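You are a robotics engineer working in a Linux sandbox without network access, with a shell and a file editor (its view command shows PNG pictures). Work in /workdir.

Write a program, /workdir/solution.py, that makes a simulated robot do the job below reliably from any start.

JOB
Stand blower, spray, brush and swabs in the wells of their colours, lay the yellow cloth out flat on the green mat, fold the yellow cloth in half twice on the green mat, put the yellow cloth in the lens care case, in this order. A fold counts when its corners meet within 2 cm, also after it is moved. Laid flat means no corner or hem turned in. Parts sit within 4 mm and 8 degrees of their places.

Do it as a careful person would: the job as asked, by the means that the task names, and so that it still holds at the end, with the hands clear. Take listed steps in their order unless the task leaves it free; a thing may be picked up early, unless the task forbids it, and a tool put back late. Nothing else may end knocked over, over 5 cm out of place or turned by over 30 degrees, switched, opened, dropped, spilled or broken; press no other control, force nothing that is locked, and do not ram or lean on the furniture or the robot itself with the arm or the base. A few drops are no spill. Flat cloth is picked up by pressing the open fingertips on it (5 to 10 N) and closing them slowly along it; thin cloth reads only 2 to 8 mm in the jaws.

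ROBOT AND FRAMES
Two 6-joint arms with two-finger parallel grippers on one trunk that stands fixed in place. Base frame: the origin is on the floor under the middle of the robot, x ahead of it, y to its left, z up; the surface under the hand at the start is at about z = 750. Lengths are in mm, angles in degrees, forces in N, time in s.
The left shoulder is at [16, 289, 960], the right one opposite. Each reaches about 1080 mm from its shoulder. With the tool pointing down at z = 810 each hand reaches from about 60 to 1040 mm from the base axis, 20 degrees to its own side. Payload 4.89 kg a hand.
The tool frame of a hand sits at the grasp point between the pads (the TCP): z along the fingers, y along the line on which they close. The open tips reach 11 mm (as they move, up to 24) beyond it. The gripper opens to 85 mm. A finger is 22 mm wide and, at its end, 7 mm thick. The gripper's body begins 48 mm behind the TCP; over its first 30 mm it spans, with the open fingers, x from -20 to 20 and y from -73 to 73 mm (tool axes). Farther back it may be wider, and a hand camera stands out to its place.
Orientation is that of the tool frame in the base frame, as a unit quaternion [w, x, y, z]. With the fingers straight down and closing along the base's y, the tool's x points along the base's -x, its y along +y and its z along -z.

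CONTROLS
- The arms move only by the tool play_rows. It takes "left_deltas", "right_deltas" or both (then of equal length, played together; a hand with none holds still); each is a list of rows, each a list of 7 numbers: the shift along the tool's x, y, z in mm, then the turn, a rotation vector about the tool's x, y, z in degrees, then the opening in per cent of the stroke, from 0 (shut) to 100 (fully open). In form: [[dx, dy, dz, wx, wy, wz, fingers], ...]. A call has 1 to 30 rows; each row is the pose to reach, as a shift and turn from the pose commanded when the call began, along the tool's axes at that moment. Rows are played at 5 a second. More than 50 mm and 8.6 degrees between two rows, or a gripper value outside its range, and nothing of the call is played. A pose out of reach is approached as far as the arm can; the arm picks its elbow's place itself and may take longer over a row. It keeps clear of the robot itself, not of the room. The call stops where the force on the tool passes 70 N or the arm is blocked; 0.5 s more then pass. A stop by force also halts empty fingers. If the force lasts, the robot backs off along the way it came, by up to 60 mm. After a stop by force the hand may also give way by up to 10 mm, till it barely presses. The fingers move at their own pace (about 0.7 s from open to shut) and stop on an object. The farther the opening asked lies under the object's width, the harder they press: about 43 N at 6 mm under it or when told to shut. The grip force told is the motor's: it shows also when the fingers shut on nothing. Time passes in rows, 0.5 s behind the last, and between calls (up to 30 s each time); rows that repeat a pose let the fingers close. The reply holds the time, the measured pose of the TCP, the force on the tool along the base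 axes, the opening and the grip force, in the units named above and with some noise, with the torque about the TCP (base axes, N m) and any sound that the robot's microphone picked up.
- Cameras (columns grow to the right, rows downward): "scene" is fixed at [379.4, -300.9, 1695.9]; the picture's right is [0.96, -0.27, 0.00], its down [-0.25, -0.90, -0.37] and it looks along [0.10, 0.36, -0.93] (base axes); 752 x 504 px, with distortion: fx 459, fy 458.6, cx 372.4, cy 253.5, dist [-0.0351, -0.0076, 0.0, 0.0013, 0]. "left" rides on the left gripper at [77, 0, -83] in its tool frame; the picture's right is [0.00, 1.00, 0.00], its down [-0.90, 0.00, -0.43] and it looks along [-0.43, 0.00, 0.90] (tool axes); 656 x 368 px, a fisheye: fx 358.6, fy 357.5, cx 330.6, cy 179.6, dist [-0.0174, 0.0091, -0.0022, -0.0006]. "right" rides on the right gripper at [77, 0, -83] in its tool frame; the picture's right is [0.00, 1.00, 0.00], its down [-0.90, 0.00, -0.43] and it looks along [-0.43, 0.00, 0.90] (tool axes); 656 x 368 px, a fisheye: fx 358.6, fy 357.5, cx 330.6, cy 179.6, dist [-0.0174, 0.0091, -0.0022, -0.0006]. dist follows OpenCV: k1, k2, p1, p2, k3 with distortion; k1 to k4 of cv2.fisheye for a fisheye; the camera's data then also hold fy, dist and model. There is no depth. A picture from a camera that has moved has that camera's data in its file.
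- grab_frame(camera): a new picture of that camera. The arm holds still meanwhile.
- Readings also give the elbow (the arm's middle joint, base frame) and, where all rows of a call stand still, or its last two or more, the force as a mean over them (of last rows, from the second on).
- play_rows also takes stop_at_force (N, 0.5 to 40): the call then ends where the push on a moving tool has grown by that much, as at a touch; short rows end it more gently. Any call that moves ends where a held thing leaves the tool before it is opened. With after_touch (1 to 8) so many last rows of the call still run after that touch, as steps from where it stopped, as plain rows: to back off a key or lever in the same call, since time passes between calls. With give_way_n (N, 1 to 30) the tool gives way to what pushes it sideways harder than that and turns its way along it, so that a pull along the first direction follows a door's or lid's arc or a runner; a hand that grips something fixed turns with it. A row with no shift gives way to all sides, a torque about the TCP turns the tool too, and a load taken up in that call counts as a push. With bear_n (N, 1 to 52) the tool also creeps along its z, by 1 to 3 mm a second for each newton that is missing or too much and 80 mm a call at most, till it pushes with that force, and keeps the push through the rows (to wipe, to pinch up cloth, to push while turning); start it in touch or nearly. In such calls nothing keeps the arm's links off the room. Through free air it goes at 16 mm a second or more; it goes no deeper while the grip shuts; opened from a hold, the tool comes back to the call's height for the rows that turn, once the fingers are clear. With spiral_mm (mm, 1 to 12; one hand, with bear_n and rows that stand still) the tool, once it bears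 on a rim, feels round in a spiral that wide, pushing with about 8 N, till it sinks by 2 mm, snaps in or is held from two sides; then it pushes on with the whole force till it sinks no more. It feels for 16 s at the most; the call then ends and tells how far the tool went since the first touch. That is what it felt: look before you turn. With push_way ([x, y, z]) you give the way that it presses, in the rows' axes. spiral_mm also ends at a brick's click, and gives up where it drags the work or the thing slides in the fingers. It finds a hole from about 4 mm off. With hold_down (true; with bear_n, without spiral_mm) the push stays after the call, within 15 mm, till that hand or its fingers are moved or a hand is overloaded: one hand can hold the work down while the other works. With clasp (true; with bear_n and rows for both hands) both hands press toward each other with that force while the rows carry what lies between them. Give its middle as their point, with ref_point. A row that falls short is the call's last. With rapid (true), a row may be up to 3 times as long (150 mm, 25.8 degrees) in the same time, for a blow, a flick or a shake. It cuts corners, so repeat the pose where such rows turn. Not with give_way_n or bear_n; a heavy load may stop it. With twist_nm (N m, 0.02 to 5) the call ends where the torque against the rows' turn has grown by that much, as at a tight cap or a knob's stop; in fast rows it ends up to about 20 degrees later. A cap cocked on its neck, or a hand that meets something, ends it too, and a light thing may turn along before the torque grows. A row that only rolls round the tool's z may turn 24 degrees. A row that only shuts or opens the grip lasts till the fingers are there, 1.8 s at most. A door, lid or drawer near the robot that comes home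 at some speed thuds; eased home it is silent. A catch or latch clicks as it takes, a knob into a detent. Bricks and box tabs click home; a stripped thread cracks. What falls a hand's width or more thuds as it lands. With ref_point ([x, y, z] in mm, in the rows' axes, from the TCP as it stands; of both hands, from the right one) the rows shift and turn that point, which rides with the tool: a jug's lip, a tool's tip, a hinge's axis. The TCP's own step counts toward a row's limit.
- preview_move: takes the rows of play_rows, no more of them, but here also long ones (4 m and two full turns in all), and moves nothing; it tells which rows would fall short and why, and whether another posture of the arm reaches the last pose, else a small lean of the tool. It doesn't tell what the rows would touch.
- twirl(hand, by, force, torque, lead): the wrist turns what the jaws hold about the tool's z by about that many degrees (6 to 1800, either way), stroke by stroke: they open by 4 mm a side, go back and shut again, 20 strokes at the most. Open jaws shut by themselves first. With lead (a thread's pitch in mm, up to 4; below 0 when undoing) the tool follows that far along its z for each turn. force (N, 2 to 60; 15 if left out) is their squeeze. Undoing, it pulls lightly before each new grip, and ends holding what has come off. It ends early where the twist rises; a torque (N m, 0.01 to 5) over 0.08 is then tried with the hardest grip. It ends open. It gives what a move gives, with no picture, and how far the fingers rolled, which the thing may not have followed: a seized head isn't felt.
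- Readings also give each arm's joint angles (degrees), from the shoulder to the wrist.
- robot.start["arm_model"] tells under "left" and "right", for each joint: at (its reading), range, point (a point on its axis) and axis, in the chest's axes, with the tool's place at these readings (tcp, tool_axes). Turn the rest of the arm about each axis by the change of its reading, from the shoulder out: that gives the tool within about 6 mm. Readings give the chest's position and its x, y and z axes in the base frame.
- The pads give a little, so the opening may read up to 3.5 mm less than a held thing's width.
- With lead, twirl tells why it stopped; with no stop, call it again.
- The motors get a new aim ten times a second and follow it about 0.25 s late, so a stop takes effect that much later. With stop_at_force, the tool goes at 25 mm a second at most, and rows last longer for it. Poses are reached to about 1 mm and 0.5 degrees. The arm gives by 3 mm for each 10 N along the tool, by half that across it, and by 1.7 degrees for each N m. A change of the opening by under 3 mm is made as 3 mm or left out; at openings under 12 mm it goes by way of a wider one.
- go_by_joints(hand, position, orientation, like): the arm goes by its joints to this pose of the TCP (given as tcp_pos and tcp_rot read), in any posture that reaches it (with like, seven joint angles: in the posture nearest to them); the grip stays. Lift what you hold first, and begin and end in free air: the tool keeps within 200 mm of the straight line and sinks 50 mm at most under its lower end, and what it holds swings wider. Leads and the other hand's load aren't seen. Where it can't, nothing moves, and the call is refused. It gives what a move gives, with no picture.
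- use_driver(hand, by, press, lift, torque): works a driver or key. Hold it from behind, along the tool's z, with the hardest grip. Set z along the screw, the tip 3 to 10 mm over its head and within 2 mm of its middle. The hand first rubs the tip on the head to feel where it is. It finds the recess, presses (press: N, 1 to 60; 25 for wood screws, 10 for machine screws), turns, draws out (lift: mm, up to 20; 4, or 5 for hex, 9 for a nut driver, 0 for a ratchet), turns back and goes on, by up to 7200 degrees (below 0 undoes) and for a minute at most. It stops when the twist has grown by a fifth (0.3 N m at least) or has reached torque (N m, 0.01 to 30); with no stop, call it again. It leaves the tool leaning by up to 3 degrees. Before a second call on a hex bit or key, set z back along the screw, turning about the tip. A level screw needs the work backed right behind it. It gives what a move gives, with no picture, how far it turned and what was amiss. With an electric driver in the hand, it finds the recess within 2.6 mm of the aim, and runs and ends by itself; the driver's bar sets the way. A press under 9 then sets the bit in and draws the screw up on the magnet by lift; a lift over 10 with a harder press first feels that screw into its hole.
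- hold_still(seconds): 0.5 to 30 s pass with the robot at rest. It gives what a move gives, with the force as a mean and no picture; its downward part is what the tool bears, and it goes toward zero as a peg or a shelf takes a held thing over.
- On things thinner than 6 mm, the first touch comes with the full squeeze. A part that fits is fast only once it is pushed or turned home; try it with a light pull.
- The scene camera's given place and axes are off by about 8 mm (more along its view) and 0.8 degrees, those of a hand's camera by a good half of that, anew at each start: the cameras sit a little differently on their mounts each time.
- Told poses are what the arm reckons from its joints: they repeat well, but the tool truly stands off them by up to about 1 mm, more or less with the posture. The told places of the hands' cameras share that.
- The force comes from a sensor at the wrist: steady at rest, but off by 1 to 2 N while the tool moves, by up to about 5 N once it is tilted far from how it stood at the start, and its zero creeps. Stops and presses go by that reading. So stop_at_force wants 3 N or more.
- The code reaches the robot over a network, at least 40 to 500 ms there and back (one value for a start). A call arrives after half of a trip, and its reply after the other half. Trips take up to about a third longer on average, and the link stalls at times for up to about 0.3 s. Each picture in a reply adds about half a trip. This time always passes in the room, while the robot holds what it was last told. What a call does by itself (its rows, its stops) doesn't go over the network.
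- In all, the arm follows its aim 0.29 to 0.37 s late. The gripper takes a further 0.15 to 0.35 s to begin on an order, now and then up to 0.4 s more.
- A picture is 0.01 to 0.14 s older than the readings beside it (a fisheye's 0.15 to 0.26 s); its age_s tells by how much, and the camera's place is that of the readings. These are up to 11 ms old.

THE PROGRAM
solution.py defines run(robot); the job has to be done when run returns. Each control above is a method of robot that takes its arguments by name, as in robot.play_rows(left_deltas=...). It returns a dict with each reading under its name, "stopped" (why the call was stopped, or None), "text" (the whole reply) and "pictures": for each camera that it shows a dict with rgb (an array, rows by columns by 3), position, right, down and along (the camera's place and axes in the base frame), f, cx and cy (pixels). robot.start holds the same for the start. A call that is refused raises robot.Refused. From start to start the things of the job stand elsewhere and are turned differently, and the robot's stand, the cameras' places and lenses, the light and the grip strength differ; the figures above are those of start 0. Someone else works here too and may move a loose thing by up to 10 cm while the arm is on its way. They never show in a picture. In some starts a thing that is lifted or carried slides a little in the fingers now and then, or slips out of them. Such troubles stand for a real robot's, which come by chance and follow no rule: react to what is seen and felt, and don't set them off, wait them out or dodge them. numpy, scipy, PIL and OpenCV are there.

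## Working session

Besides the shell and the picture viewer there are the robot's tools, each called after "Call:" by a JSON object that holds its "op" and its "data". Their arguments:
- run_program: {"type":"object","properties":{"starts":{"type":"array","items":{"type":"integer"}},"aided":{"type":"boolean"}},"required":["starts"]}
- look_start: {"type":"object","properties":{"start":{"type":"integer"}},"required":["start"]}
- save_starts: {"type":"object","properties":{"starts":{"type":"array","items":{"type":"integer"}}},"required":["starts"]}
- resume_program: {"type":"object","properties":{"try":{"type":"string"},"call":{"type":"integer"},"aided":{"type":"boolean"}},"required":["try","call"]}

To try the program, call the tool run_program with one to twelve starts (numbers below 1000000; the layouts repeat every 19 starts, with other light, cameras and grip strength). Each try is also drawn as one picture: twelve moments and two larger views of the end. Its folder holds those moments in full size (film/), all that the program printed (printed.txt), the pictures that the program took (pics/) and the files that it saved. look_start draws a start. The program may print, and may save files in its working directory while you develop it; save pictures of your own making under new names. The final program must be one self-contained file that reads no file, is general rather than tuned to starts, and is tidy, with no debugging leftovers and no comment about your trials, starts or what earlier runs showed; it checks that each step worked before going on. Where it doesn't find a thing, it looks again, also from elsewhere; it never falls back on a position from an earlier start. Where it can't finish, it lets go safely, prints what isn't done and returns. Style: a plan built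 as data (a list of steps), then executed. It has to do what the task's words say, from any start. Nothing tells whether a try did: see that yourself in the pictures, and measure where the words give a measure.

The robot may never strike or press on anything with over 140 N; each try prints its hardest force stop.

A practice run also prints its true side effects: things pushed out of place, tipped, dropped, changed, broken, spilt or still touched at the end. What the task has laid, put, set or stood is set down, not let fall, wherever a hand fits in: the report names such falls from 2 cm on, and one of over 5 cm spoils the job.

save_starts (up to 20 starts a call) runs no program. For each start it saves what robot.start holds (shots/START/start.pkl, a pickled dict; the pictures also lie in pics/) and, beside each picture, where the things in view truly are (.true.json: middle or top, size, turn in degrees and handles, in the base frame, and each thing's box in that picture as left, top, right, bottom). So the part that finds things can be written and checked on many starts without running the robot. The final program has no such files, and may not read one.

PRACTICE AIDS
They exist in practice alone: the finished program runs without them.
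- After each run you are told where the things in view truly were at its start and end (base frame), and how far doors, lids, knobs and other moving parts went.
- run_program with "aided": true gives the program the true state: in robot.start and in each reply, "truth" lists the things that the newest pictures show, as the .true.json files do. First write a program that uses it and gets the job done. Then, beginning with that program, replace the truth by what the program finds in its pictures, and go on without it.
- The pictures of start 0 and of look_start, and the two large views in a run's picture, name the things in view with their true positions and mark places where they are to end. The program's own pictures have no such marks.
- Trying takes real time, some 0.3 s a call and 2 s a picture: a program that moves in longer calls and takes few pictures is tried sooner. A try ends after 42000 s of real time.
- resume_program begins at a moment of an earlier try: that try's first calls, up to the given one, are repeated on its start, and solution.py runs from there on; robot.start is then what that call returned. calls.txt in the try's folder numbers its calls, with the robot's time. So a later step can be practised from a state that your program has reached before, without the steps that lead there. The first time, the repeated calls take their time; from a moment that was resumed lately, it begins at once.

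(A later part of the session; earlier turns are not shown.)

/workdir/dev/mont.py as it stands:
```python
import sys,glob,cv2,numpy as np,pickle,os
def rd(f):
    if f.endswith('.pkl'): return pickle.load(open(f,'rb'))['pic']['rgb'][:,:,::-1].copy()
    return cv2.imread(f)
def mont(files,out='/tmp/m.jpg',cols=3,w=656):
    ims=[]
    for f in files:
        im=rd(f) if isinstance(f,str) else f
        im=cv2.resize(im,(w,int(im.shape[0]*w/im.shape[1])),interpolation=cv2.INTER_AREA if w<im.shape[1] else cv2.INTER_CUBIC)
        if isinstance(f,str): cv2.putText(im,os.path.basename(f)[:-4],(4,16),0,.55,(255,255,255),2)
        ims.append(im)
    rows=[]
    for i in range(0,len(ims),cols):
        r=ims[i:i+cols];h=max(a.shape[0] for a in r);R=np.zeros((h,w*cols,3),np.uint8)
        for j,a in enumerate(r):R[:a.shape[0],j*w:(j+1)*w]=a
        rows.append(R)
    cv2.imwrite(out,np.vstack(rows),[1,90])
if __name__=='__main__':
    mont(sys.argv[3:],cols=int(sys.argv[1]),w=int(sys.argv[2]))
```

Call:
{"op": "run_program", "data": {"starts": [1,3,9,11,12,14]}}

```text
start 1: the program ran to its end; ended at 788 s after 408 calls; force stops 0; side effects: none; picture: runs/006_start1/film.png
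truly, at the start (base frame, mm): lens care case middle [565.0, 178.0, 766.0], turned 69.0 degrees; orange air blower middle [445.0, -235.0, 799.0], turned 171.0 degrees; blue spray bottle middle [514.0, -248.0, 791.0], turned 105.0 degrees; green lens brush middle [437.0, -326.0, 794.0], turned -83.0 degrees; purple swab tube middle [509.0, -396.0, 787.0], turned -1.0 degrees; yellow cloth middle [639.0, -291.0, 763.0], its own corners [[627.0, -197.0, 751.0], [578.0, -267.0, 751.0], [566.0, -381.0, 751.0], [752.0, -284.0, 751.0]], 40% lying open; green mat top [544.0, 10.0, 752.0], turned -90.0 degrees; lens care case top [600.0, 164.0, 757.0], turned 69.0 degrees; lens cap middle [783.0, -433.0, 822.0], turned -78.0 degrees; focus ring middle [792.0, -431.0, 822.0], turned to 20.0 degrees (shut 0.0, open 120.0); tilt foot middle [826.0, -356.0, 857.0], turned -77.0 degrees; console power button middle [824.0, 57.0, 788.0], slid to -0.0 (shut 0.0, open 2.0); rubber foot middle [831.0, -222.0, 868.0], turned -78.0 degrees; red video plug middle [568.0, -703.0, 756.0], turned 0.0 degrees; red video plug middle [526.0, -703.0, 756.0], turned 0.0 degrees; projector middle [917.0, -320.0, 810.0], turned -78.0 degrees
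truly, at the end (base frame, mm): lens care case middle [565.0, 178.0, 766.0], turned 69.0 degrees; orange air blower middle [448.0, 151.0, 806.0], turned 102.0 degrees; blue spray bottle middle [467.0, 198.0, 798.0], turned 108.0 degrees; green lens brush middle [493.0, -50.0, 796.0], turned -83.0 degrees; purple swab tube middle [509.0, -396.0, 787.0], turned -1.0 degrees; yellow cloth middle [639.0, -291.0, 763.0], its own corners [[627.0, -197.0, 751.0], [578.0, -267.0, 751.0], [566.0, -381.0, 751.0], [752.0, -284.0, 751.0]], 40% lying open; green mat top [544.0, 10.0, 752.0], turned -90.0 degrees; lens care case top [600.0, 164.0, 757.0], turned 69.0 degrees; folded orange t-shirt middle [258.0, 740.0, 771.0], turned 1.0 degrees; console power button middle [824.0, 57.0, 788.0], slid to -0.0 (shut 0.0, open 2.0); folded orange t-shirt middle [255.0, 731.0, 750.0], turned -1.0 degrees; rubber foot middle [831.0, -222.0, 868.0], turned -78.0 degrees; dust filter middle [915.0, -175.0, 817.0], turned -78.0 degrees
truly, parts that move: focus ring turns from 0 (shut) to 120 (open) degrees: 20 at the start, 20 to 20 on the way, 20 at the end; console power button slides from 0 (shut) to 2 (open) mm: -0 at the start, -0 to -0 on the way, -0 at the end
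Traceback (most recent call last):
  File "solution.py", line 1128, in run
    for it in ITEMS: stand_item(b,it); note('DONE',it.name)
                     ~~~~~~~~~~^^^^^^
  File "solution.py", line 997, in stand_item
    raise Trouble(f'the {item.name} does not stand in its well')
<run_path>.Trouble: the brush does not stand in its well

start 3: the program ran to its end; ended at 250 s after 106 calls; force stops 0; side effects: none; picture: runs/006_start3/film.png
truly, at the start (base frame, mm): lens care case middle [794.0, 278.0, 765.0], turned 92.0 degrees; orange air blower middle [616.0, -124.0, 799.0], turned -109.0 degrees; blue spray bottle middle [660.0, -202.0, 791.0], turned -82.0 degrees; green lens brush middle [684.0, -360.0, 794.0], turned -44.0 degrees; purple swab tube middle [646.0, -422.0, 787.0], turned -69.0 degrees; yellow cloth middle [736.0, -294.0, 764.0], its own corners [[749.0, -208.0, 751.0], [680.0, -265.0, 751.0], [675.0, -355.0, 811.0], [849.0, -325.0, 752.0]], 36% lying open; green mat top [694.0, 60.0, 752.0], turned -90.0 degrees; lens care case top [831.0, 280.0, 756.0], turned 92.0 degrees; lens cap middle [933.0, -383.0, 822.0], turned -78.0 degrees; focus ring middle [942.0, -381.0, 822.0], turned to 20.0 degrees (shut 0.0, open 120.0); tilt foot middle [976.0, -306.0, 857.0], turned -78.0 degrees; rubber foot middle [981.0, -172.0, 868.0], turned -78.0 degrees
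truly, at the end (base frame, mm): lens care case middle [794.0, 278.0, 765.0], turned 92.0 degrees; orange air blower middle [698.0, 207.0, 806.0], turned -112.0 degrees; blue spray bottle middle [696.0, 256.0, 798.0], turned -134.0 degrees; green lens brush middle [684.0, -360.0, 794.0], turned -44.0 degrees; purple swab tube middle [646.0, -422.0, 787.0], turned -69.0 degrees; yellow cloth middle [736.0, -294.0, 764.0], its own corners [[749.0, -208.0, 751.0], [680.0, -265.0, 751.0], [675.0, -355.0, 811.0], [849.0, -325.0, 752.0]], 36% lying open; green mat top [694.0, 60.0, 752.0], turned -90.0 degrees; lens care case top [831.0, 280.0, 756.0], turned 92.0 degrees; rubber foot middle [981.0, -172.0, 868.0], turned -78.0 degrees; tilt foot middle [976.0, -306.0, 857.0], turned -78.0 degrees; lens cap middle [933.0, -383.0, 822.0], turned -78.0 degrees; focus ring middle [942.0, -381.0, 822.0], turned to 20.0 degrees (shut 0.0, open 120.0); remote control middle [920.0, 500.0, 759.0], turned -6.0 degrees
truly, parts that move: focus ring turns from 0 (shut) to 120 (open) degrees: 20 at the start, 20 to 20 on the way, 20 at the end; console power button slides from 0 (shut) to 2 (open) mm: -0 at the start, -0 to -0 on the way, -0 at the end; brown spares box lid flap turns from 90 (shut) to 0 (open) degrees: 0 at the start, 0 to 0 on the way, 0 at the end
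Traceback (most recent call last):
  File "solution.py", line 1128, in run
    for it in ITEMS: stand_item(b,it); note('DONE',it.name)
                     ~~~~~~~~~~^^^^^^
  File "solution.py", line 997, in stand_item
    raise Trouble(f'the {item.name} does not stand in its well')
<run_path>.Trouble: the spray does not stand in its well

start 9: the program ran to its end; ended at 237 s after 115 calls; force stops 0; side effects: none; picture: runs/006_start9/film.png
truly, at the start (base frame, mm): lens care case middle [654.0, 271.0, 766.0], turned -32.0 degrees; orange air blower middle [741.0, -389.0, 799.0], turned -37.0 degrees; blue spray bottle middle [555.0, -219.0, 791.0], turned 171.0 degrees; green lens brush middle [639.0, -288.0, 794.0], turned -128.0 degrees; purple swab tube middle [632.0, -375.0, 787.0], turned -41.0 degrees; yellow cloth middle [724.0, -219.0, 764.0], its own corners [[700.0, -135.0, 751.0], [674.0, -226.0, 751.0], [705.0, -349.0, 751.0], [828.0, -178.0, 752.0]], 43% lying open; green mat top [644.0, 60.0, 752.0], turned -90.0 degrees; lens care case top [634.0, 239.0, 757.0], turned -32.0 degrees; lens cap middle [883.0, -383.0, 822.0], turned -78.0 degrees; white power plug middle [541.0, -653.0, 755.0], turned 0.0 degrees; focus ring middle [892.0, -381.0, 822.0], turned to 20.0 degrees (shut 0.0, open 120.0); white power plug middle [583.0, -653.0, 755.0], turned 0.0 degrees
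truly, at the end (base frame, mm): lens care case middle [654.0, 271.0, 766.0], turned -32.0 degrees; orange air blower middle [595.0, 0.0, 801.0], turned -151.0 degrees; blue spray bottle middle [555.0, -219.0, 791.0], turned 171.0 degrees; green lens brush middle [639.0, -288.0, 794.0], turned -128.0 degrees; purple swab tube middle [632.0, -375.0, 787.0], turned -41.0 degrees; yellow cloth middle [724.0, -219.0, 764.0], its own corners [[700.0, -135.0, 751.0], [674.0, -226.0, 751.0], [705.0, -349.0, 751.0], [828.0, -178.0, 752.0]], 43% lying open; green mat top [644.0, 60.0, 752.0], turned -90.0 degrees; lens care case top [634.0, 239.0, 757.0], turned -32.0 degrees; white power plug middle [541.0, -653.0, 755.0], turned 0.0 degrees; white power plug middle [583.0, -653.0, 755.0], turned 0.0 degrees; red video plug middle [626.0, -653.0, 756.0], turned 0.0 degrees; dust filter middle [1015.0, -125.0, 817.0], turned -78.0 degrees; white power lead middle [562.0, -781.0, 753.0]; red video plug middle [668.0, -653.0, 756.0], turned 0.0 degrees
truly, parts that move: focus ring turns from 0 (shut) to 120 (open) degrees: 20 at the start, 20 to 20 on the way, 20 at the end; brown spares box right lid wing turns from 90 (shut) to 0 (open) degrees: 0 at the start, 0 to 0 on the way, 0 at the end; console power button slides from 0 (shut) to 2 (open) mm: -0 at the start, -0 to -0 on the way, -0 at the end; brown spares box lid flap turns from 90 (shut) to 0 (open) degrees: 0 at the start, 0 to 0 on the way, 0 at the end
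Traceback (most recent call last):
  File "solution.py", line 1128, in run
    for it in ITEMS: stand_item(b,it); note('DONE',it.name)
                     ~~~~~~~~~~^^^^^^
  File "solution.py", line 997, in stand_item
    raise Trouble(f'the {item.name} does not stand in its well')
<run_path>.Trouble: the blower does not stand in its well

start 11: the program ran to its end; ended at 328 s after 163 calls; force stops 0; side effects: none; picture: runs/006_start11/film.png
truly, at the start (base frame, mm): lens care case middle [635.0, 244.0, 766.0], turned -118.0 degrees; orange air blower middle [485.0, -208.0, 799.0], turned -145.0 degrees; blue spray bottle middle [476.0, -395.0, 791.0], turned -52.0 degrees; green lens brush middle [478.0, -319.0, 794.0], turned -140.0 degrees; purple swab tube middle [405.0, -113.0, 787.0], turned 56.0 degrees; yellow cloth middle [648.0, -225.0, 767.0], its own corners [[638.0, -135.0, 751.0], [592.0, -211.0, 751.0], [638.0, -351.0, 788.0], [716.0, -186.0, 753.0]], 37% lying open; green mat top [544.0, 60.0, 752.0], turned -90.0 degrees; lens care case top [602.0, 262.0, 757.0], turned -118.0 degrees; tilt foot middle [826.0, -306.0, 857.0], turned -78.0 degrees; lens cap middle [783.0, -383.0, 822.0], turned -78.0 degrees; focus ring middle [792.0, -381.0, 822.0], turned to 20.0 degrees (shut 0.0, open 120.0); rubber foot middle [880.0, -395.0, 868.0], turned -78.0 degrees; rubber foot middle [831.0, -172.0, 868.0], turned -78.0 degrees; projector middle [917.0, -270.0, 810.0], turned -78.0 degrees; console power button middle [824.0, 107.0, 788.0], slid to -0.0 (shut 0.0, open 2.0); dust filter middle [915.0, -125.0, 817.0], turned -78.0 degrees
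truly, at the end (base frame, mm): lens care case middle [635.0, 244.0, 766.0], turned -118.0 degrees; orange air blower middle [754.0, 258.0, 806.0], turned -143.0 degrees; blue spray bottle middle [731.0, 214.0, 799.0], turned -50.0 degrees; green lens brush middle [709.0, 174.0, 802.0], turned -145.0 degrees; purple swab tube middle [689.0, 136.0, 795.0], turned 53.0 degrees; yellow cloth middle [648.0, -225.0, 767.0], its own corners [[638.0, -135.0, 751.0], [592.0, -211.0, 751.0], [638.0, -351.0, 788.0], [716.0, -186.0, 753.0]], 37% lying open; green mat top [544.0, 60.0, 752.0], turned -90.0 degrees; lens care case top [602.0, 262.0, 757.0], turned -118.0 degrees; tilt foot middle [826.0, -306.0, 857.0], turned -78.0 degrees; lens cap middle [783.0, -383.0, 822.0], turned -78.0 degrees; focus ring middle [792.0, -381.0, 822.0], turned to 20.0 degrees (shut 0.0, open 120.0); remote control middle [770.0, 500.0, 759.0], turned -6.0 degrees
truly, parts that move: focus ring turns from 0 (shut) to 120 (open) degrees: 20 at the start, 20 to 20 on the way, 20 at the end; console power button slides from 0 (shut) to 2 (open) mm: -0 at the start, -0 to -0 on the way, -0 at the end
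Traceback (most recent call last):
  File "solution.py", line 1128, in run
    for it in ITEMS: stand_item(b,it); note('DONE',it.name)
                     ~~~~~~~~~~^^^^^^
  File "solution.py", line 997, in stand_item
    raise Trouble(f'the {item.name} does not stand in its well')
<run_path>.Trouble: the swabs does not stand in its well

start 12: the program ran to its end; ended at 377 s after 166 calls; force stops 0; side effects: none; picture: runs/006_start12/film.png
truly, at the start (base frame, mm): lens care case middle [568.0, 440.0, 764.0], turned 29.0 degrees; orange air blower middle [442.0, -82.0, 799.0], turned 28.0 degrees; blue spray bottle middle [467.0, -241.0, 791.0], turned 10.0 degrees; green lens brush middle [458.0, -306.0, 794.0], turned 118.0 degrees; purple swab tube middle [526.0, -274.0, 787.0], turned 155.0 degrees; yellow cloth middle [633.0, -184.0, 764.0], its own corners [[625.0, -79.0, 751.0], [574.0, -158.0, 751.0], [568.0, -264.0, 781.0], [713.0, -185.0, 751.0]], 34% lying open; green mat top [544.0, 110.0, 752.0], turned -90.0 degrees; lens care case top [587.0, 407.0, 755.0], turned 29.0 degrees; tilt foot middle [826.0, -256.0, 857.0], turned -78.0 degrees; rubber foot middle [831.0, -122.0, 868.0], turned -78.0 degrees; lens cap middle [783.0, -333.0, 822.0], turned -78.0 degrees; focus ring middle [792.0, -331.0, 822.0], turned to 20.0 degrees (shut 0.0, open 120.0); projector middle [917.0, -220.0, 810.0], turned -78.0 degrees; dust filter middle [915.0, -75.0, 817.0], turned -78.0 degrees; console power button middle [824.0, 157.0, 788.0], slid to -0.0 (shut 0.0, open 2.0)
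truly, at the end (base frame, mm): lens care case middle [568.0, 440.0, 764.0], turned 29.0 degrees; orange air blower middle [460.0, 493.0, 804.0], turned 17.0 degrees; blue spray bottle middle [504.0, 517.0, 796.0], turned 94.0 degrees; green lens brush middle [543.0, 539.0, 799.0], turned 120.0 degrees; purple swab tube middle [582.0, 561.0, 792.0], turned 151.0 degrees; yellow cloth middle [633.0, -184.0, 764.0], its own corners [[625.0, -79.0, 751.0], [574.0, -158.0, 751.0], [568.0, -264.0, 781.0], [713.0, -185.0, 751.0]], 34% lying open; green mat top [544.0, 110.0, 752.0], turned -90.0 degrees; lens care case top [586.0, 407.0, 755.0], turned 29.0 degrees; tilt foot middle [826.0, -256.0, 857.0], turned -78.0 degrees; lens cap middle [783.0, -333.0, 822.0], turned -78.0 degrees; focus ring middle [792.0, -331.0, 822.0], turned to 20.0 degrees (shut 0.0, open 120.0); remote control middle [770.0, 550.0, 759.0], turned -6.0 degrees
truly, parts that move: focus ring turns from 0 (shut) to 120 (open) degrees: 20 at the start, 20 to 20 on the way, 20 at the end; console power button slides from 0 (shut) to 2 (open) mm: -0 at the start, -0 to -0 on the way, -0 at the end

start 14: the program ran to its end; ended at 368 s after 198 calls; force stops 0; side effects: none; picture: runs/006_start14/film.png
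truly, at the start (base frame, mm): lens care case middle [593.0, 179.0, 766.0], turned 41.0 degrees; orange air blower middle [369.0, -424.0, 799.0], turned -86.0 degrees; blue spray bottle middle [392.0, -312.0, 791.0], turned 153.0 degrees; green lens brush middle [392.0, -261.0, 794.0], turned -102.0 degrees; purple swab tube middle [485.0, -331.0, 787.0], turned 89.0 degrees; yellow cloth middle [565.0, -315.0, 765.0], its own corners [[552.0, -213.0, 751.0], [506.0, -296.0, 751.0], [501.0, -393.0, 788.0], [642.0, -314.0, 751.0]], 32% lying open; green mat top [494.0, 10.0, 752.0], turned -90.0 degrees; lens care case top [618.0, 151.0, 757.0], turned 41.0 degrees; lens cap middle [733.0, -433.0, 822.0], turned -78.0 degrees; focus ring middle [742.0, -431.0, 822.0], turned to 20.0 degrees (shut 0.0, open 120.0); tilt foot middle [776.0, -356.0, 857.0], turned -78.0 degrees; rubber foot middle [830.0, -445.0, 868.0], turned -78.0 degrees; rubber foot middle [781.0, -222.0, 868.0], turned -78.0 degrees; console power button middle [774.0, 57.0, 788.0], slid to -0.0 (shut 0.0, open 2.0); projector middle [867.0, -320.0, 810.0], turned -78.0 degrees; rubber foot middle [985.0, -411.0, 868.0], turned -78.0 degrees
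truly, at the end (base frame, mm): lens care case middle [594.0, 180.0, 766.0], turned 42.0 degrees; orange air blower middle [478.0, 208.0, 806.0], turned -92.0 degrees; blue spray bottle middle [515.0, 241.0, 798.0], turned 92.0 degrees; green lens brush middle [549.0, 271.0, 800.0], turned -104.0 degrees; purple swab tube middle [581.0, 301.0, 793.0], turned 88.0 degrees; yellow cloth middle [565.0, -315.0, 765.0], its own corners [[552.0, -213.0, 751.0], [506.0, -296.0, 751.0], [501.0, -393.0, 788.0], [642.0, -314.0, 751.0]], 32% lying open; green mat top [494.0, 10.0, 752.0], turned -90.0 degrees; lens care case top [619.0, 152.0, 757.0], turned 42.0 degrees; rubber foot middle [781.0, -222.0, 868.0], turned -78.0 degrees; tilt foot middle [776.0, -356.0, 857.0], turned -78.0 degrees; lens cap middle [733.0, -433.0, 822.0], turned -78.0 degrees; focus ring middle [742.0, -431.0, 822.0], turned to 20.0 degrees (shut 0.0, open 120.0); remote control middle [721.0, 451.0, 759.0], turned -6.0 degrees
truly, parts that move: focus ring turns from 0 (shut) to 120 (open) degrees: 20 at the start, 20 to 20 on the way, 20 at the end; console power button slides from 0 (shut) to 2 (open) mm: -0 at the start, -0 to -0 on the way, -0 at the end
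```

```bash
cd /workdir/runs; grep -v "move None" 006_start9/log.txt | cut -c1-220 | head -70
```

```text
[11 13.4|71] mounts {'left': array([ 2.44, -3.65,  2.54, -0.09,  0.21,  0.32]), 'right': array([ 1.23,  2.8 , -1.58,  0.09, -0.15,  0.08]), 'scene': array([-4.58,  1.15, 17.04,  0.12,  0.61,  0.09])} 879 0.64
[11 13.4|75] case [653.85 270.03 328.1 ] 2.76 0.49
[11 13.4|84] item blower [ 741. -389.] 0.35
[11 13.4|91] item spray [ 556. -220.] 0.75
[11 13.4|97] item brush [ 639. -289.] 0.76
[11 13.4|101] item swabs [ 632. -376.] 0.83
[11 13.4|102] STATE survey
[14 38.4|167] view right
[14 38.4|167] item blower [ 741.24 -389.22] 0.68
[16 40.1|173] view right
[16 40.1|173] item blower [ 740.58 -389.5 ] 0.73
[21 54.5|225] move stopped in row 7 (right hand): the force on the tool changed by as much as was asked; the commanded pose now lies on the row's line, as far along as the tool got {'stop_at_force': 4} ('right', array([5
[26 66.1|261] view left
[26 66.1|261] item blower [595.   0.] 0.49
[28 67.9|267] view left
[28 67.9|268] item blower [593.52   2.15] 0.65
[33 78.7|300] view left
[35 84.8|326] move stopped in row 7 (left hand): the force on the tool changed by as much as was asked; the commanded pose now lies on the row's line, as far along as the tool got {'stop_at_force': 4} ('left', array([592
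[39 90.5|343] view left
[39 90.5|343] item blower [594.  -2.] 0.48
[41 92.2|349] view left
[41 92.2|349] item blower [592.62  -1.21] 0.61
[46 103.0|386] view left
[48 109.1|406] move stopped in row 7 (left hand): the force on the tool changed by as much as was asked; the commanded pose now lies on the row's line, as far along as the tool got {'stop_at_force': 4} ('left', array([59
[52 115.4|422] view left
[52 115.4|422] item blower [591.   1.] 0.5
[54 117.2|428] view left
[54 117.2|429] item blower [591.61   1.26] 0.63
[59 128.0|466] view left
[61 134.1|490] move stopped in row 8 (left hand): the force on the tool changed by as much as was asked; the commanded pose now lies on the row's line, as far along as the tool got {'stop_at_force': 4} ('left', array([59
[65 140.6|510] view left
[65 140.6|511] item blower [595.   0.] 0.51
[67 142.3|516] view left
[67 142.3|517] item blower [593.92  -0.65] 0.62
[72 153.2|548] view left
[74 159.2|568] move stopped in row 7 (left hand): the force on the tool changed by as much as was asked; the commanded pose now lies on the row's line, as far along as the tool got {'stop_at_force': 4} ('left', array([59
[78 164.9|585] view left
[78 164.9|585] item blower [594.  -1.] 0.49
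[80 166.7|591] view left
[80 166.7|591] item blower [593.25  -1.64] 0.61
[85 177.7|621] view left
[87 183.9|639] move stopped in row 7 (left hand): the force on the tool changed by as much as was asked; the commanded pose now lies on the row's line, as far along as the tool got {'stop_at_force': 4} ('left', array([59
[91 190.4|653] view left
[91 190.4|654] item blower [594.  -2.] 0.5
[93 192.2|659] view left
[93 192.2|659] item blower [593.21  -0.83] 0.62
[98 203.2|698] view left
[100 209.4|726] move stopped in row 7 (left hand): the force on the tool changed by as much as was asked; the commanded pose now lies on the row's line, as far along as the tool got {'stop_at_force': 4} ('left', array([5
[104 215.1|746] view left
[104 215.1|746] item blower [595.   0.] 0.53
[106 216.8|753] view left
[106 216.8|753] item blower [593.5    0.28] 0.58
[111 227.7|796] view left
[113 233.9|824] move stopped in row 8 (left hand): the force on the tool changed by as much as was asked; the commanded pose now lies on the row's line, as far along as the tool got {'stop_at_force': 4} ('left', array([5
[115 237.1|835] Traceback (most recent call last):
  File "solution.py", line 1128, in run
    for it in ITEMS: stand_item(b,it); note('DONE',it.name)
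                     ~~~~~~~~~~^^^^^^
  File "solution.py", line 997, in stand_item
    raise Trouble(f'the {item.name} does not stand in its well')
<run_path>.Trouble: the blower does not stand in its well
```

```bash
cd /workdir/runs; for s in 3 11; do echo == $s; grep -v "move None" 006_start$s/log.txt | grep -v "view" | cut -c1-200 | head -60; done
```

```text
== 3
[11 12.9|56] mounts {'left': array([ 3.29, -2.15, -5.59, -0.24,  0.06,  0.28]), 'right': array([ 2.15, -1.22,  0.85, -0.61, -0.31, -0.06]), 'scene': array([-0.84, -0.84,  6.41,  0.68,  0.12,  0.29])} 
[11 12.9|58] case [792.3  278.55  92.48] 2.93 0.48
[11 12.9|64] item blower [ 615. -124.] 0.51
[11 12.9|72] item spray [ 659. -201.] 0.73
[11 12.9|80] item brush [ 685. -358.] 0.12
[11 12.9|87] item swabs [ 646. -419.] 0.64
[11 12.9|88] STATE survey
[14 38.3|153] item blower [ 614.8  -121.05] 0.49
[16 40.0|160] item blower [ 616.72 -120.11] 0.53
[21 50.8|199] case [792.81 278.94  92.56] 1.62 0.32
[21 50.8|199] well [793.   278.52  92.39  -0.61] [-0.2  -0.18] 0.69
[21 50.8|199] in hand (array([-0.16, -0.11]), 1.2280640602111816) [697.42 206.29]
[23 55.8|219] move stopped in row 10 (left hand): the force on the tool changed by as much as was asked; the commanded pose now lies on the row's line, as far along as the tool got {'stop_at_force': 5
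[23 55.8|219] depth 14.4
[27 60.2|234] case [792.53 278.83  92.63] 1.79 0.42
[27 60.2|234] item blower [697.45 207.4 ] 0.49
[27 60.2|234] stands [-0.36  0.32]
[27 60.2|234] DONE blower
[29 64.1|246] item spray [ 658.21 -199.97] 0.8
[31 65.8|252] item spray [ 659.31 -201.46] 0.82
[36 77.0|291] case [792.88 279.63  92.07] 1.86 0.29
[36 77.0|291] well [793.14 277.97  92.2   -0.73] [-0.04 -0.21] 0.71
[36 77.0|291] in hand (array([-0.11, -1.74]), 0.5183022618293762) [695.56 256.  ]
[38 80.9|306] move stopped in row 5 (left hand): the force on the tool changed by as much as was asked; the commanded pose now lies on the row's line, as far along as the tool got {'stop_at_force': 5}
[38 80.9|306] depth 0.7
[41 84.0|321] case [792.91 277.31  92.8 ] 1.87 0.3
[41 84.0|321] well [792.99 277.76  92.26  -0.76] [-0.03 -0.2 ] 0.7
[41 84.0|321] in hand (array([-0.18, -2.03]), 0.4865786135196686) [695.45 255.71]
[43 87.9|336] move stopped in row 5 (left hand): the force on the tool changed by as much as was asked; the commanded pose now lies on the row's line, as far along as the tool got {'stop_at_force': 5}
[43 87.9|336] depth 0.8
[46 91.0|350] case [792.75 278.18  92.62] 1.87 0.3
[46 91.0|350] well [792.92 277.94  92.44  -0.83] [-0.16 -0.26] 0.74
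[46 91.0|350] in hand (array([-0.41, -1.99]), 0.5167348980903625) [695.32 255.51]
[48 95.0|367] move stopped in row 5 (left hand): the force on the tool changed by as much as was asked; the commanded pose now lies on the row's line, as far along as the tool got {'stop_at_force': 5}
[48 95.0|367] depth -0.6
[51 98.0|380] case [792.45 286.03  92.7 ] 1.89 0.28
[51 98.0|380] well [792.49 285.15  93.03  -0.8 ] [ 0.22 -0.17] 0.04
[53 104.4|402] move stopped in row 7 (left hand): the force on the tool changed by as much as was asked; the commanded pose now lies on the row's line, as far along as the tool got {'stop_at_force': 4
[57 109.1|416] item spray [643.  -3.] 0.83
[59 110.7|422] item spray [642.67  -1.81] 0.96
[64 121.8|467] case [793.17 276.89  92.74] 1.9 0.31
[64 121.8|467] well [793.27 277.5   92.43  -0.91] [-0.14 -0.21] 0.63
[64 121.8|467] in hand (array([ 0.12, -0.75]), 0.46490997076034546) [695.68 255.14]
[66 126.8|487] move stopped in row 11 (left hand): the force on the tool changed by as much as was asked; the commanded pose now lies on the row's line, as far along as the tool got {'stop_at_force': 
[66 126.8|487] depth 16.7
[70 132.0|504] case [793.64 257.09  92.64] 2.41 0.39
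[70 132.0|504] item spray [698.27 252.59] 0.41
[70 132.0|504] stands [-0.56 19.94]
[76 142.7|541] item spray [ 187. -546.] 0.0
[76 142.7|544] item brush [ 683. -360.] 0.17
[76 142.7|548] item swabs [ 646. -419.] 0.75
[82 164.0|599] item spray [ 187. -546.] 0.0
[82 164.0|602] item brush [ 684. -361.] 0.16
[82 164.0|606] item swabs [ 646. -419.] 0.79
[88 185.3|649] item spray [ 187. -546.] 0.0
[88 185.3|653] item brush [ 685. -359.] 0.15
[88 185.3|657] item swabs [ 647. -421.] 0.78
[94 207.1|725] item spray [ 187. -546.] 0.0
[94 207.1|728] item brush [ 684. -359.] 0.15
[94 207.1|732] item swabs [ 646. -419.] 0.77
== 11
[11 13.9|67] mounts {'left': array([ 3.42, -2.86, -8.34, -0.17, -0.5 ,  0.31]), 'right': array([-0.84,  2.88,  3.74,  0.01, -0.44, -0.14]), 'scene': array([ 2.64,  1.86, 10.45,  0.01, -0.29,  0.54])} 
[11 13.9|70] case [636.17 243.51 241.76] 2.96 0.42
[11 13.9|78] item blower [ 484. -208.] 0.52
[11 13.9|86] item spray [ 476. -395.] 0.65
[11 13.9|94] item brush [ 479. -320.] 0.77
[11 13.9|101] item swabs [ 405. -112.] 0.72
[11 13.9|102] STATE survey
[14 41.8|176] item blower [ 485.27 -207.08] 0.63
[16 43.7|182] item blower [ 486.37 -208.35] 0.76
[21 56.3|227] case [636.2  243.29 242.01] 1.69 0.29
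[21 56.3|227] well [ 636.45  244.56 -118.05   -1.45] [0.13 0.34] 0.69
[21 56.3|228] in hand (array([-0.86, -1.81]), 0.9059133529663086) [755.3  258.69]
[23 60.4|242] move stopped in row 4 (left hand): the force on the tool changed by as much as was asked; the commanded pose now lies on the row's line, as far along as the tool got {'stop_at_force': 5}
[23 60.4|242] depth -4.0
[26 63.6|258] case [636.25 243.3  242.21] 1.68 0.28
[26 63.6|258] well [ 636.35  244.55 -118.     -1.63] [0.05 0.09] 0.67
[26 63.6|258] in hand (array([-1.51, -1.87]), 0.8279696702957153) [755.12 258.54]
[28 67.5|273] move stopped in row 4 (left hand): the force on the tool changed by as much as was asked; the commanded pose now lies on the row's line, as far along as the tool got {'stop_at_force': 5}
[28 67.5|273] depth -3.4
[31 70.7|288] case [636.05 243.42 242.07] 1.7 0.27
[31 70.7|288] well [ 636.42  244.66 -118.05   -1.82] [0.08 0.06] 0.69
[31 70.7|288] in hand (array([-1. , -1.8]), 0.8347110152244568) [755.23 258.52]
[33 74.6|306] move stopped in row 4 (left hand): the force on the tool changed by as much as was asked; the commanded pose now lies on the row's line, as far along as the tool got {'stop_at_force': 5}
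[33 74.6|306] depth -2.7
[36 77.7|319] case [636.35 243.32 242.02] 1.68 0.29
[36 77.7|320] well [ 636.59  244.57 -118.02   -1.41] [0.15 0.27] 0.71
[36 77.7|320] in hand (array([-1.09, -1.86]), 0.8498498201370239) [755.45 258.69]
[38 81.6|336] move stopped in row 4 (left hand): the force on the tool changed by as much as was asked; the commanded pose now lies on the row's line, as far along as the tool got {'stop_at_force': 5}
[38 81.6|336] depth -3.9
[41 88.3|363] move stopped in row 4 (left hand): the force on the tool changed by as much as was asked; the commanded pose now lies on the row's line, as far along as the tool got {'stop_at_force': 4}
[45 93.3|381] item blower [498.   0.] 0.6
[47 95.1|387] item blower [496.78   0.03] 0.72
[52 106.1|423] case [636.16 243.23 242.12] 1.68 0.28
[52 106.1|423] well [ 636.4   244.4  -118.05   -1.63] [0.33 0.07] 0.69
[52 106.1|423] in hand (array([0.67, 0.48]), 0.9851544499397278) [755.46 258.25]
[54 111.5|444] move stopped in row 11 (left hand): the force on the tool changed by as much as was asked; the commanded pose now lies on the row's line, as far along as the tool got {'stop_at_force': 
[54 111.5|444] depth 17.5
[58 116.9|462] case [636.2  243.66 241.77] 1.87 0.39
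[58 116.9|462] item blower [753.98 257.07] 0.53
[58 116.9|462] stands [0.29 0.99]
[58 116.9|462] DONE blower
[61 123.8|482] item spray [ 474.72 -395.55] 0.83
[63 125.6|488] item spray [ 475.93 -393.04] 0.82
[68 139.8|534] move stopped in row 7 (right hand): the force on the tool changed by as much as was asked; the commanded pose now lies on the row's line, as far along as the tool got {'stop_at_force': 
[73 151.0|562] item spray [494.   1.] 0.93
[75 152.8|568] item spray [492.62  -0.29] 0.92
[80 163.0|595] case [645.97 260.92 241.54] 1.97 0.25
[80 163.0|595] well [ 644.18  258.29 -118.57   -1.43] [ 2.67 -1.21] 0.02
[82 165.3|603] case [635.86 242.61 241.59] 1.88 0.27
[82 165.3|604] well [ 636.81  244.82 -117.95   -1.49] [ 0.02 -0.11] 0.88
[84 168.1|614] case [636.06 242.79 241.81] 1.95 0.29
[84 168.1|614] well [ 636.62  244.78 -118.22   -0.99] [0.04 0.25] 0.69
[84 168.1|614] in hand (array([0.36, 0.98]), 0.5615900158882141) [731.78 214.4 ]
[86 173.5|629] move stopped in row 11 (left hand): the force on the tool changed by as much as was asked; the commanded pose now lies on the row's line, as far along as the tool got {'stop_at_force': 
[86 173.5|629] depth 16.6
[90 178.7|644] case [636.03 243.55 241.64] 2.59 0.44
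[90 178.7|644] item spray [730.09 210.7 ] 0.74
[90 178.7|644] stands [1.35 2.87]
[90 178.7|644] DONE spray
[93 186.1|660] item brush [ 478.28 -316.97] 0.8
```

```bash
cd /workdir/dev; R=../runs; python3 mont.py 3 656 $R/006_start9/v033_left.pkl $R/006_start3/v051_left.pkl $R/006_start3/v070_left.pkl $R/006_start11/v021_left.pkl $R/006_start11/v080_left.pkl $R/006_start3/v036_left.pkl; grep -v "move None" $R/006_start1/log.txt | grep -v "view" | cut -c1-130 | sed -n 1,75p
```

```text
[11 15.6|81] mounts {'left': array([ 1.12,  2.94,  3.32, -0.25, -0.09, -0.27]), 'right': array([-3.56,  3.18,  8.35, -0.38, -0.28,
[11 15.6|85] case [564.54 176.72  68.71] 2.87 0.47
[11 15.6|94] item blower [ 444.84 -235.91] 0.56
[11 15.6|102] item spray [ 512.84 -248.91] 0.81
[11 15.6|106] item brush [ 437.84 -328.91] 0.75
[11 15.6|109] item swabs [ 509.84 -397.91] 0.86
[11 15.6|109] STATE survey
[14 43.8|182] item blower [ 446.14 -236.57] 0.71
[16 46.0|190] item blower [ 446.28 -235.17] 0.77
[21 59.0|234] case [565.09 176.11  68.52] 1.33 0.18
[21 59.0|235] well [566.07 177.52  68.45   2.21] [-0.23  0.09] 0.82
[21 59.0|235] in hand (array([0.55, 0.24]), 1.0525050163269043) [449.43 150.46]
[23 63.8|253] move stopped in row 5 (right hand): the force on the tool changed by as much as was asked; the commanded pose now li
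[23 63.8|253] depth 1.5
[26 67.3|269] case [565.69 176.21  68.62] 1.33 0.17
[26 67.3|269] well [566.13 177.36  68.52   2.07] [-0.4   0.08] 0.82
[26 67.3|269] in hand (array([0.89, 0.29]), 1.0541235208511353) [449.36 150.17]
[28 72.0|288] move stopped in row 5 (right hand): the force on the tool changed by as much as was asked; the commanded pose now li
[28 72.0|288] depth 1.6
[31 75.5|304] case [564.69 177.01  68.11] 1.33 0.17
[31 75.5|304] well [566.06 177.22  68.24   1.95] [-0.28  0.1 ] 0.82
[31 75.5|304] in hand (array([0.34, 0.25]), 1.1193724870681763) [449.28 150.61]
[33 80.3|321] move stopped in row 5 (right hand): the force on the tool changed by as much as was asked; the commanded pose now li
[33 80.3|321] depth 0.4
[36 83.8|338] case [565.48 176.74  68.36] 1.33 0.17
[36 83.8|338] well [565.8  177.45  68.4    1.79] [-0.27 -0.13] 0.78
[36 83.8|338] in hand (array([0.45, 0.53]), 1.0614537000656128) [449.1  150.28]
[38 88.4|353] move stopped in row 5 (right hand): the force on the tool changed by as much as was asked; the commanded pose now li
[38 88.4|353] depth 1.7
[41 95.0|377] move stopped in row 6 (right hand): the force on the tool changed by as much as was asked; the commanded pose now li
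[45 100.4|396] item blower [493.84 -50.91] 0.58
[47 102.6|403] item blower [495.86 -49.27] 0.66
[52 113.6|439] case [564.75 176.38  68.59] 1.33 0.17
[52 113.6|439] well [565.76 177.09  68.34   1.93] [-0.16 -0.06] 0.79
[52 113.6|439] in hand (array([-0.33, -0.31]), 1.0055088996887207) [449.14 150.11]
[54 118.4|456] move stopped in row 6 (right hand): the force on the tool changed by as much as was asked; the commanded pose now l
[54 118.4|456] depth 3.9
[57 121.9|472] case [565.04 177.12  68.29] 1.33 0.18
[57 121.9|472] well [566.   177.57  68.34   1.91] [ 0. -0.] 0.83
[57 121.9|472] in hand (array([-0.29,  0.07]), 0.9404525756835938) [449.54 150.64]
[59 126.9|491] move stopped in row 6 (right hand): the force on the tool changed by as much as was asked; the commanded pose now l
[59 126.9|491] depth 3.5
[62 130.4|508] case [564.82 176.34  68.67] 1.34 0.17
[62 130.4|508] well [565.82 177.45  68.49   2.07] [-0.3  -0.14] 0.79
[62 130.4|508] in hand (array([-0.52, -0.41]), 1.0267466306686401) [449.13 150.09]
[64 135.2|526] move stopped in row 6 (right hand): the force on the tool changed by as much as was asked; the commanded pose now l
[64 135.2|526] depth 3.8
[67 138.7|541] case [564.77 177.21  68.2 ] 1.32 0.18
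[67 138.7|541] well [565.79 177.58  68.42   2.05] [-0.14  0.05] 0.83
[67 138.7|541] in hand (array([-0.63, -0.57]), 0.9381281733512878) [449.23 150.54]
[69 143.5|556] move stopped in row 6 (right hand): the force on the tool changed by as much as was asked; the commanded pose now l
[69 143.5|556] depth 3.7
[72 150.2|578] move stopped in row 7 (right hand): the force on the tool changed by as much as was asked; the commanded pose now l
[76 155.6|592] item blower [492.84 -50.91] 0.58
[78 157.9|598] item blower [494.44 -50.39] 0.63
[83 169.0|630] case [565.06 176.67  68.4 ] 1.32 0.18
[83 169.0|630] well [566.04 177.45  68.46   2.04] [-0.32 -0.02] 0.78
[83 169.0|630] in hand (array([-0.33,  0.17]), 0.914277195930481) [449.33 150.27]
[85 173.8|641] move stopped in row 6 (right hand): the force on the tool changed by as much as was asked; the commanded pose now l
[85 173.8|641] depth 3.2
[88 177.2|654] case [565.07 176.54  68.5 ] 1.34 0.17
[88 177.2|654] well [566.13 177.24  68.46   2.14] [-0.26 -0.04] 0.79
[88 177.2|654] in hand (array([-0.05,  0.16]), 0.9451353549957275) [449.47 150.05]
[90 182.0|669] move stopped in row 6 (right hand): the force on the tool changed by as much as was asked; the commanded pose now l
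[90 182.0|669] depth 2.5
[93 185.5|685] case [565.41 176.72  68.19] 1.33 0.17
[93 185.5|685] well [566.1  177.24  68.46   2.12] [-0.35 -0.03] 0.82
[93 185.5|685] in hand (array([-0.13, -0.03]), 0.9895931482315063) [449.35 150.06]
[95 190.0|703] move stopped in row 3 (right hand): the force on the tool changed by as much as was asked; the commanded pose now l
[95 190.0|703] depth -2.6
[98 193.5|722] case [564.92 176.89  68.16] 1.34 0.17
[98 193.5|722] well [565.92 177.29  68.44   2.14] [-0.68  0.19] 0.79
[98 193.5|722] in hand (array([1.69, 3.08]), 1.0834934711456299) [448.83 150.37]
[100 197.8|741] move stopped in row 3 (right hand): the force on the tool changed by as much as was asked; the commanded pose now 
[100 197.8|741] depth -5.8
```

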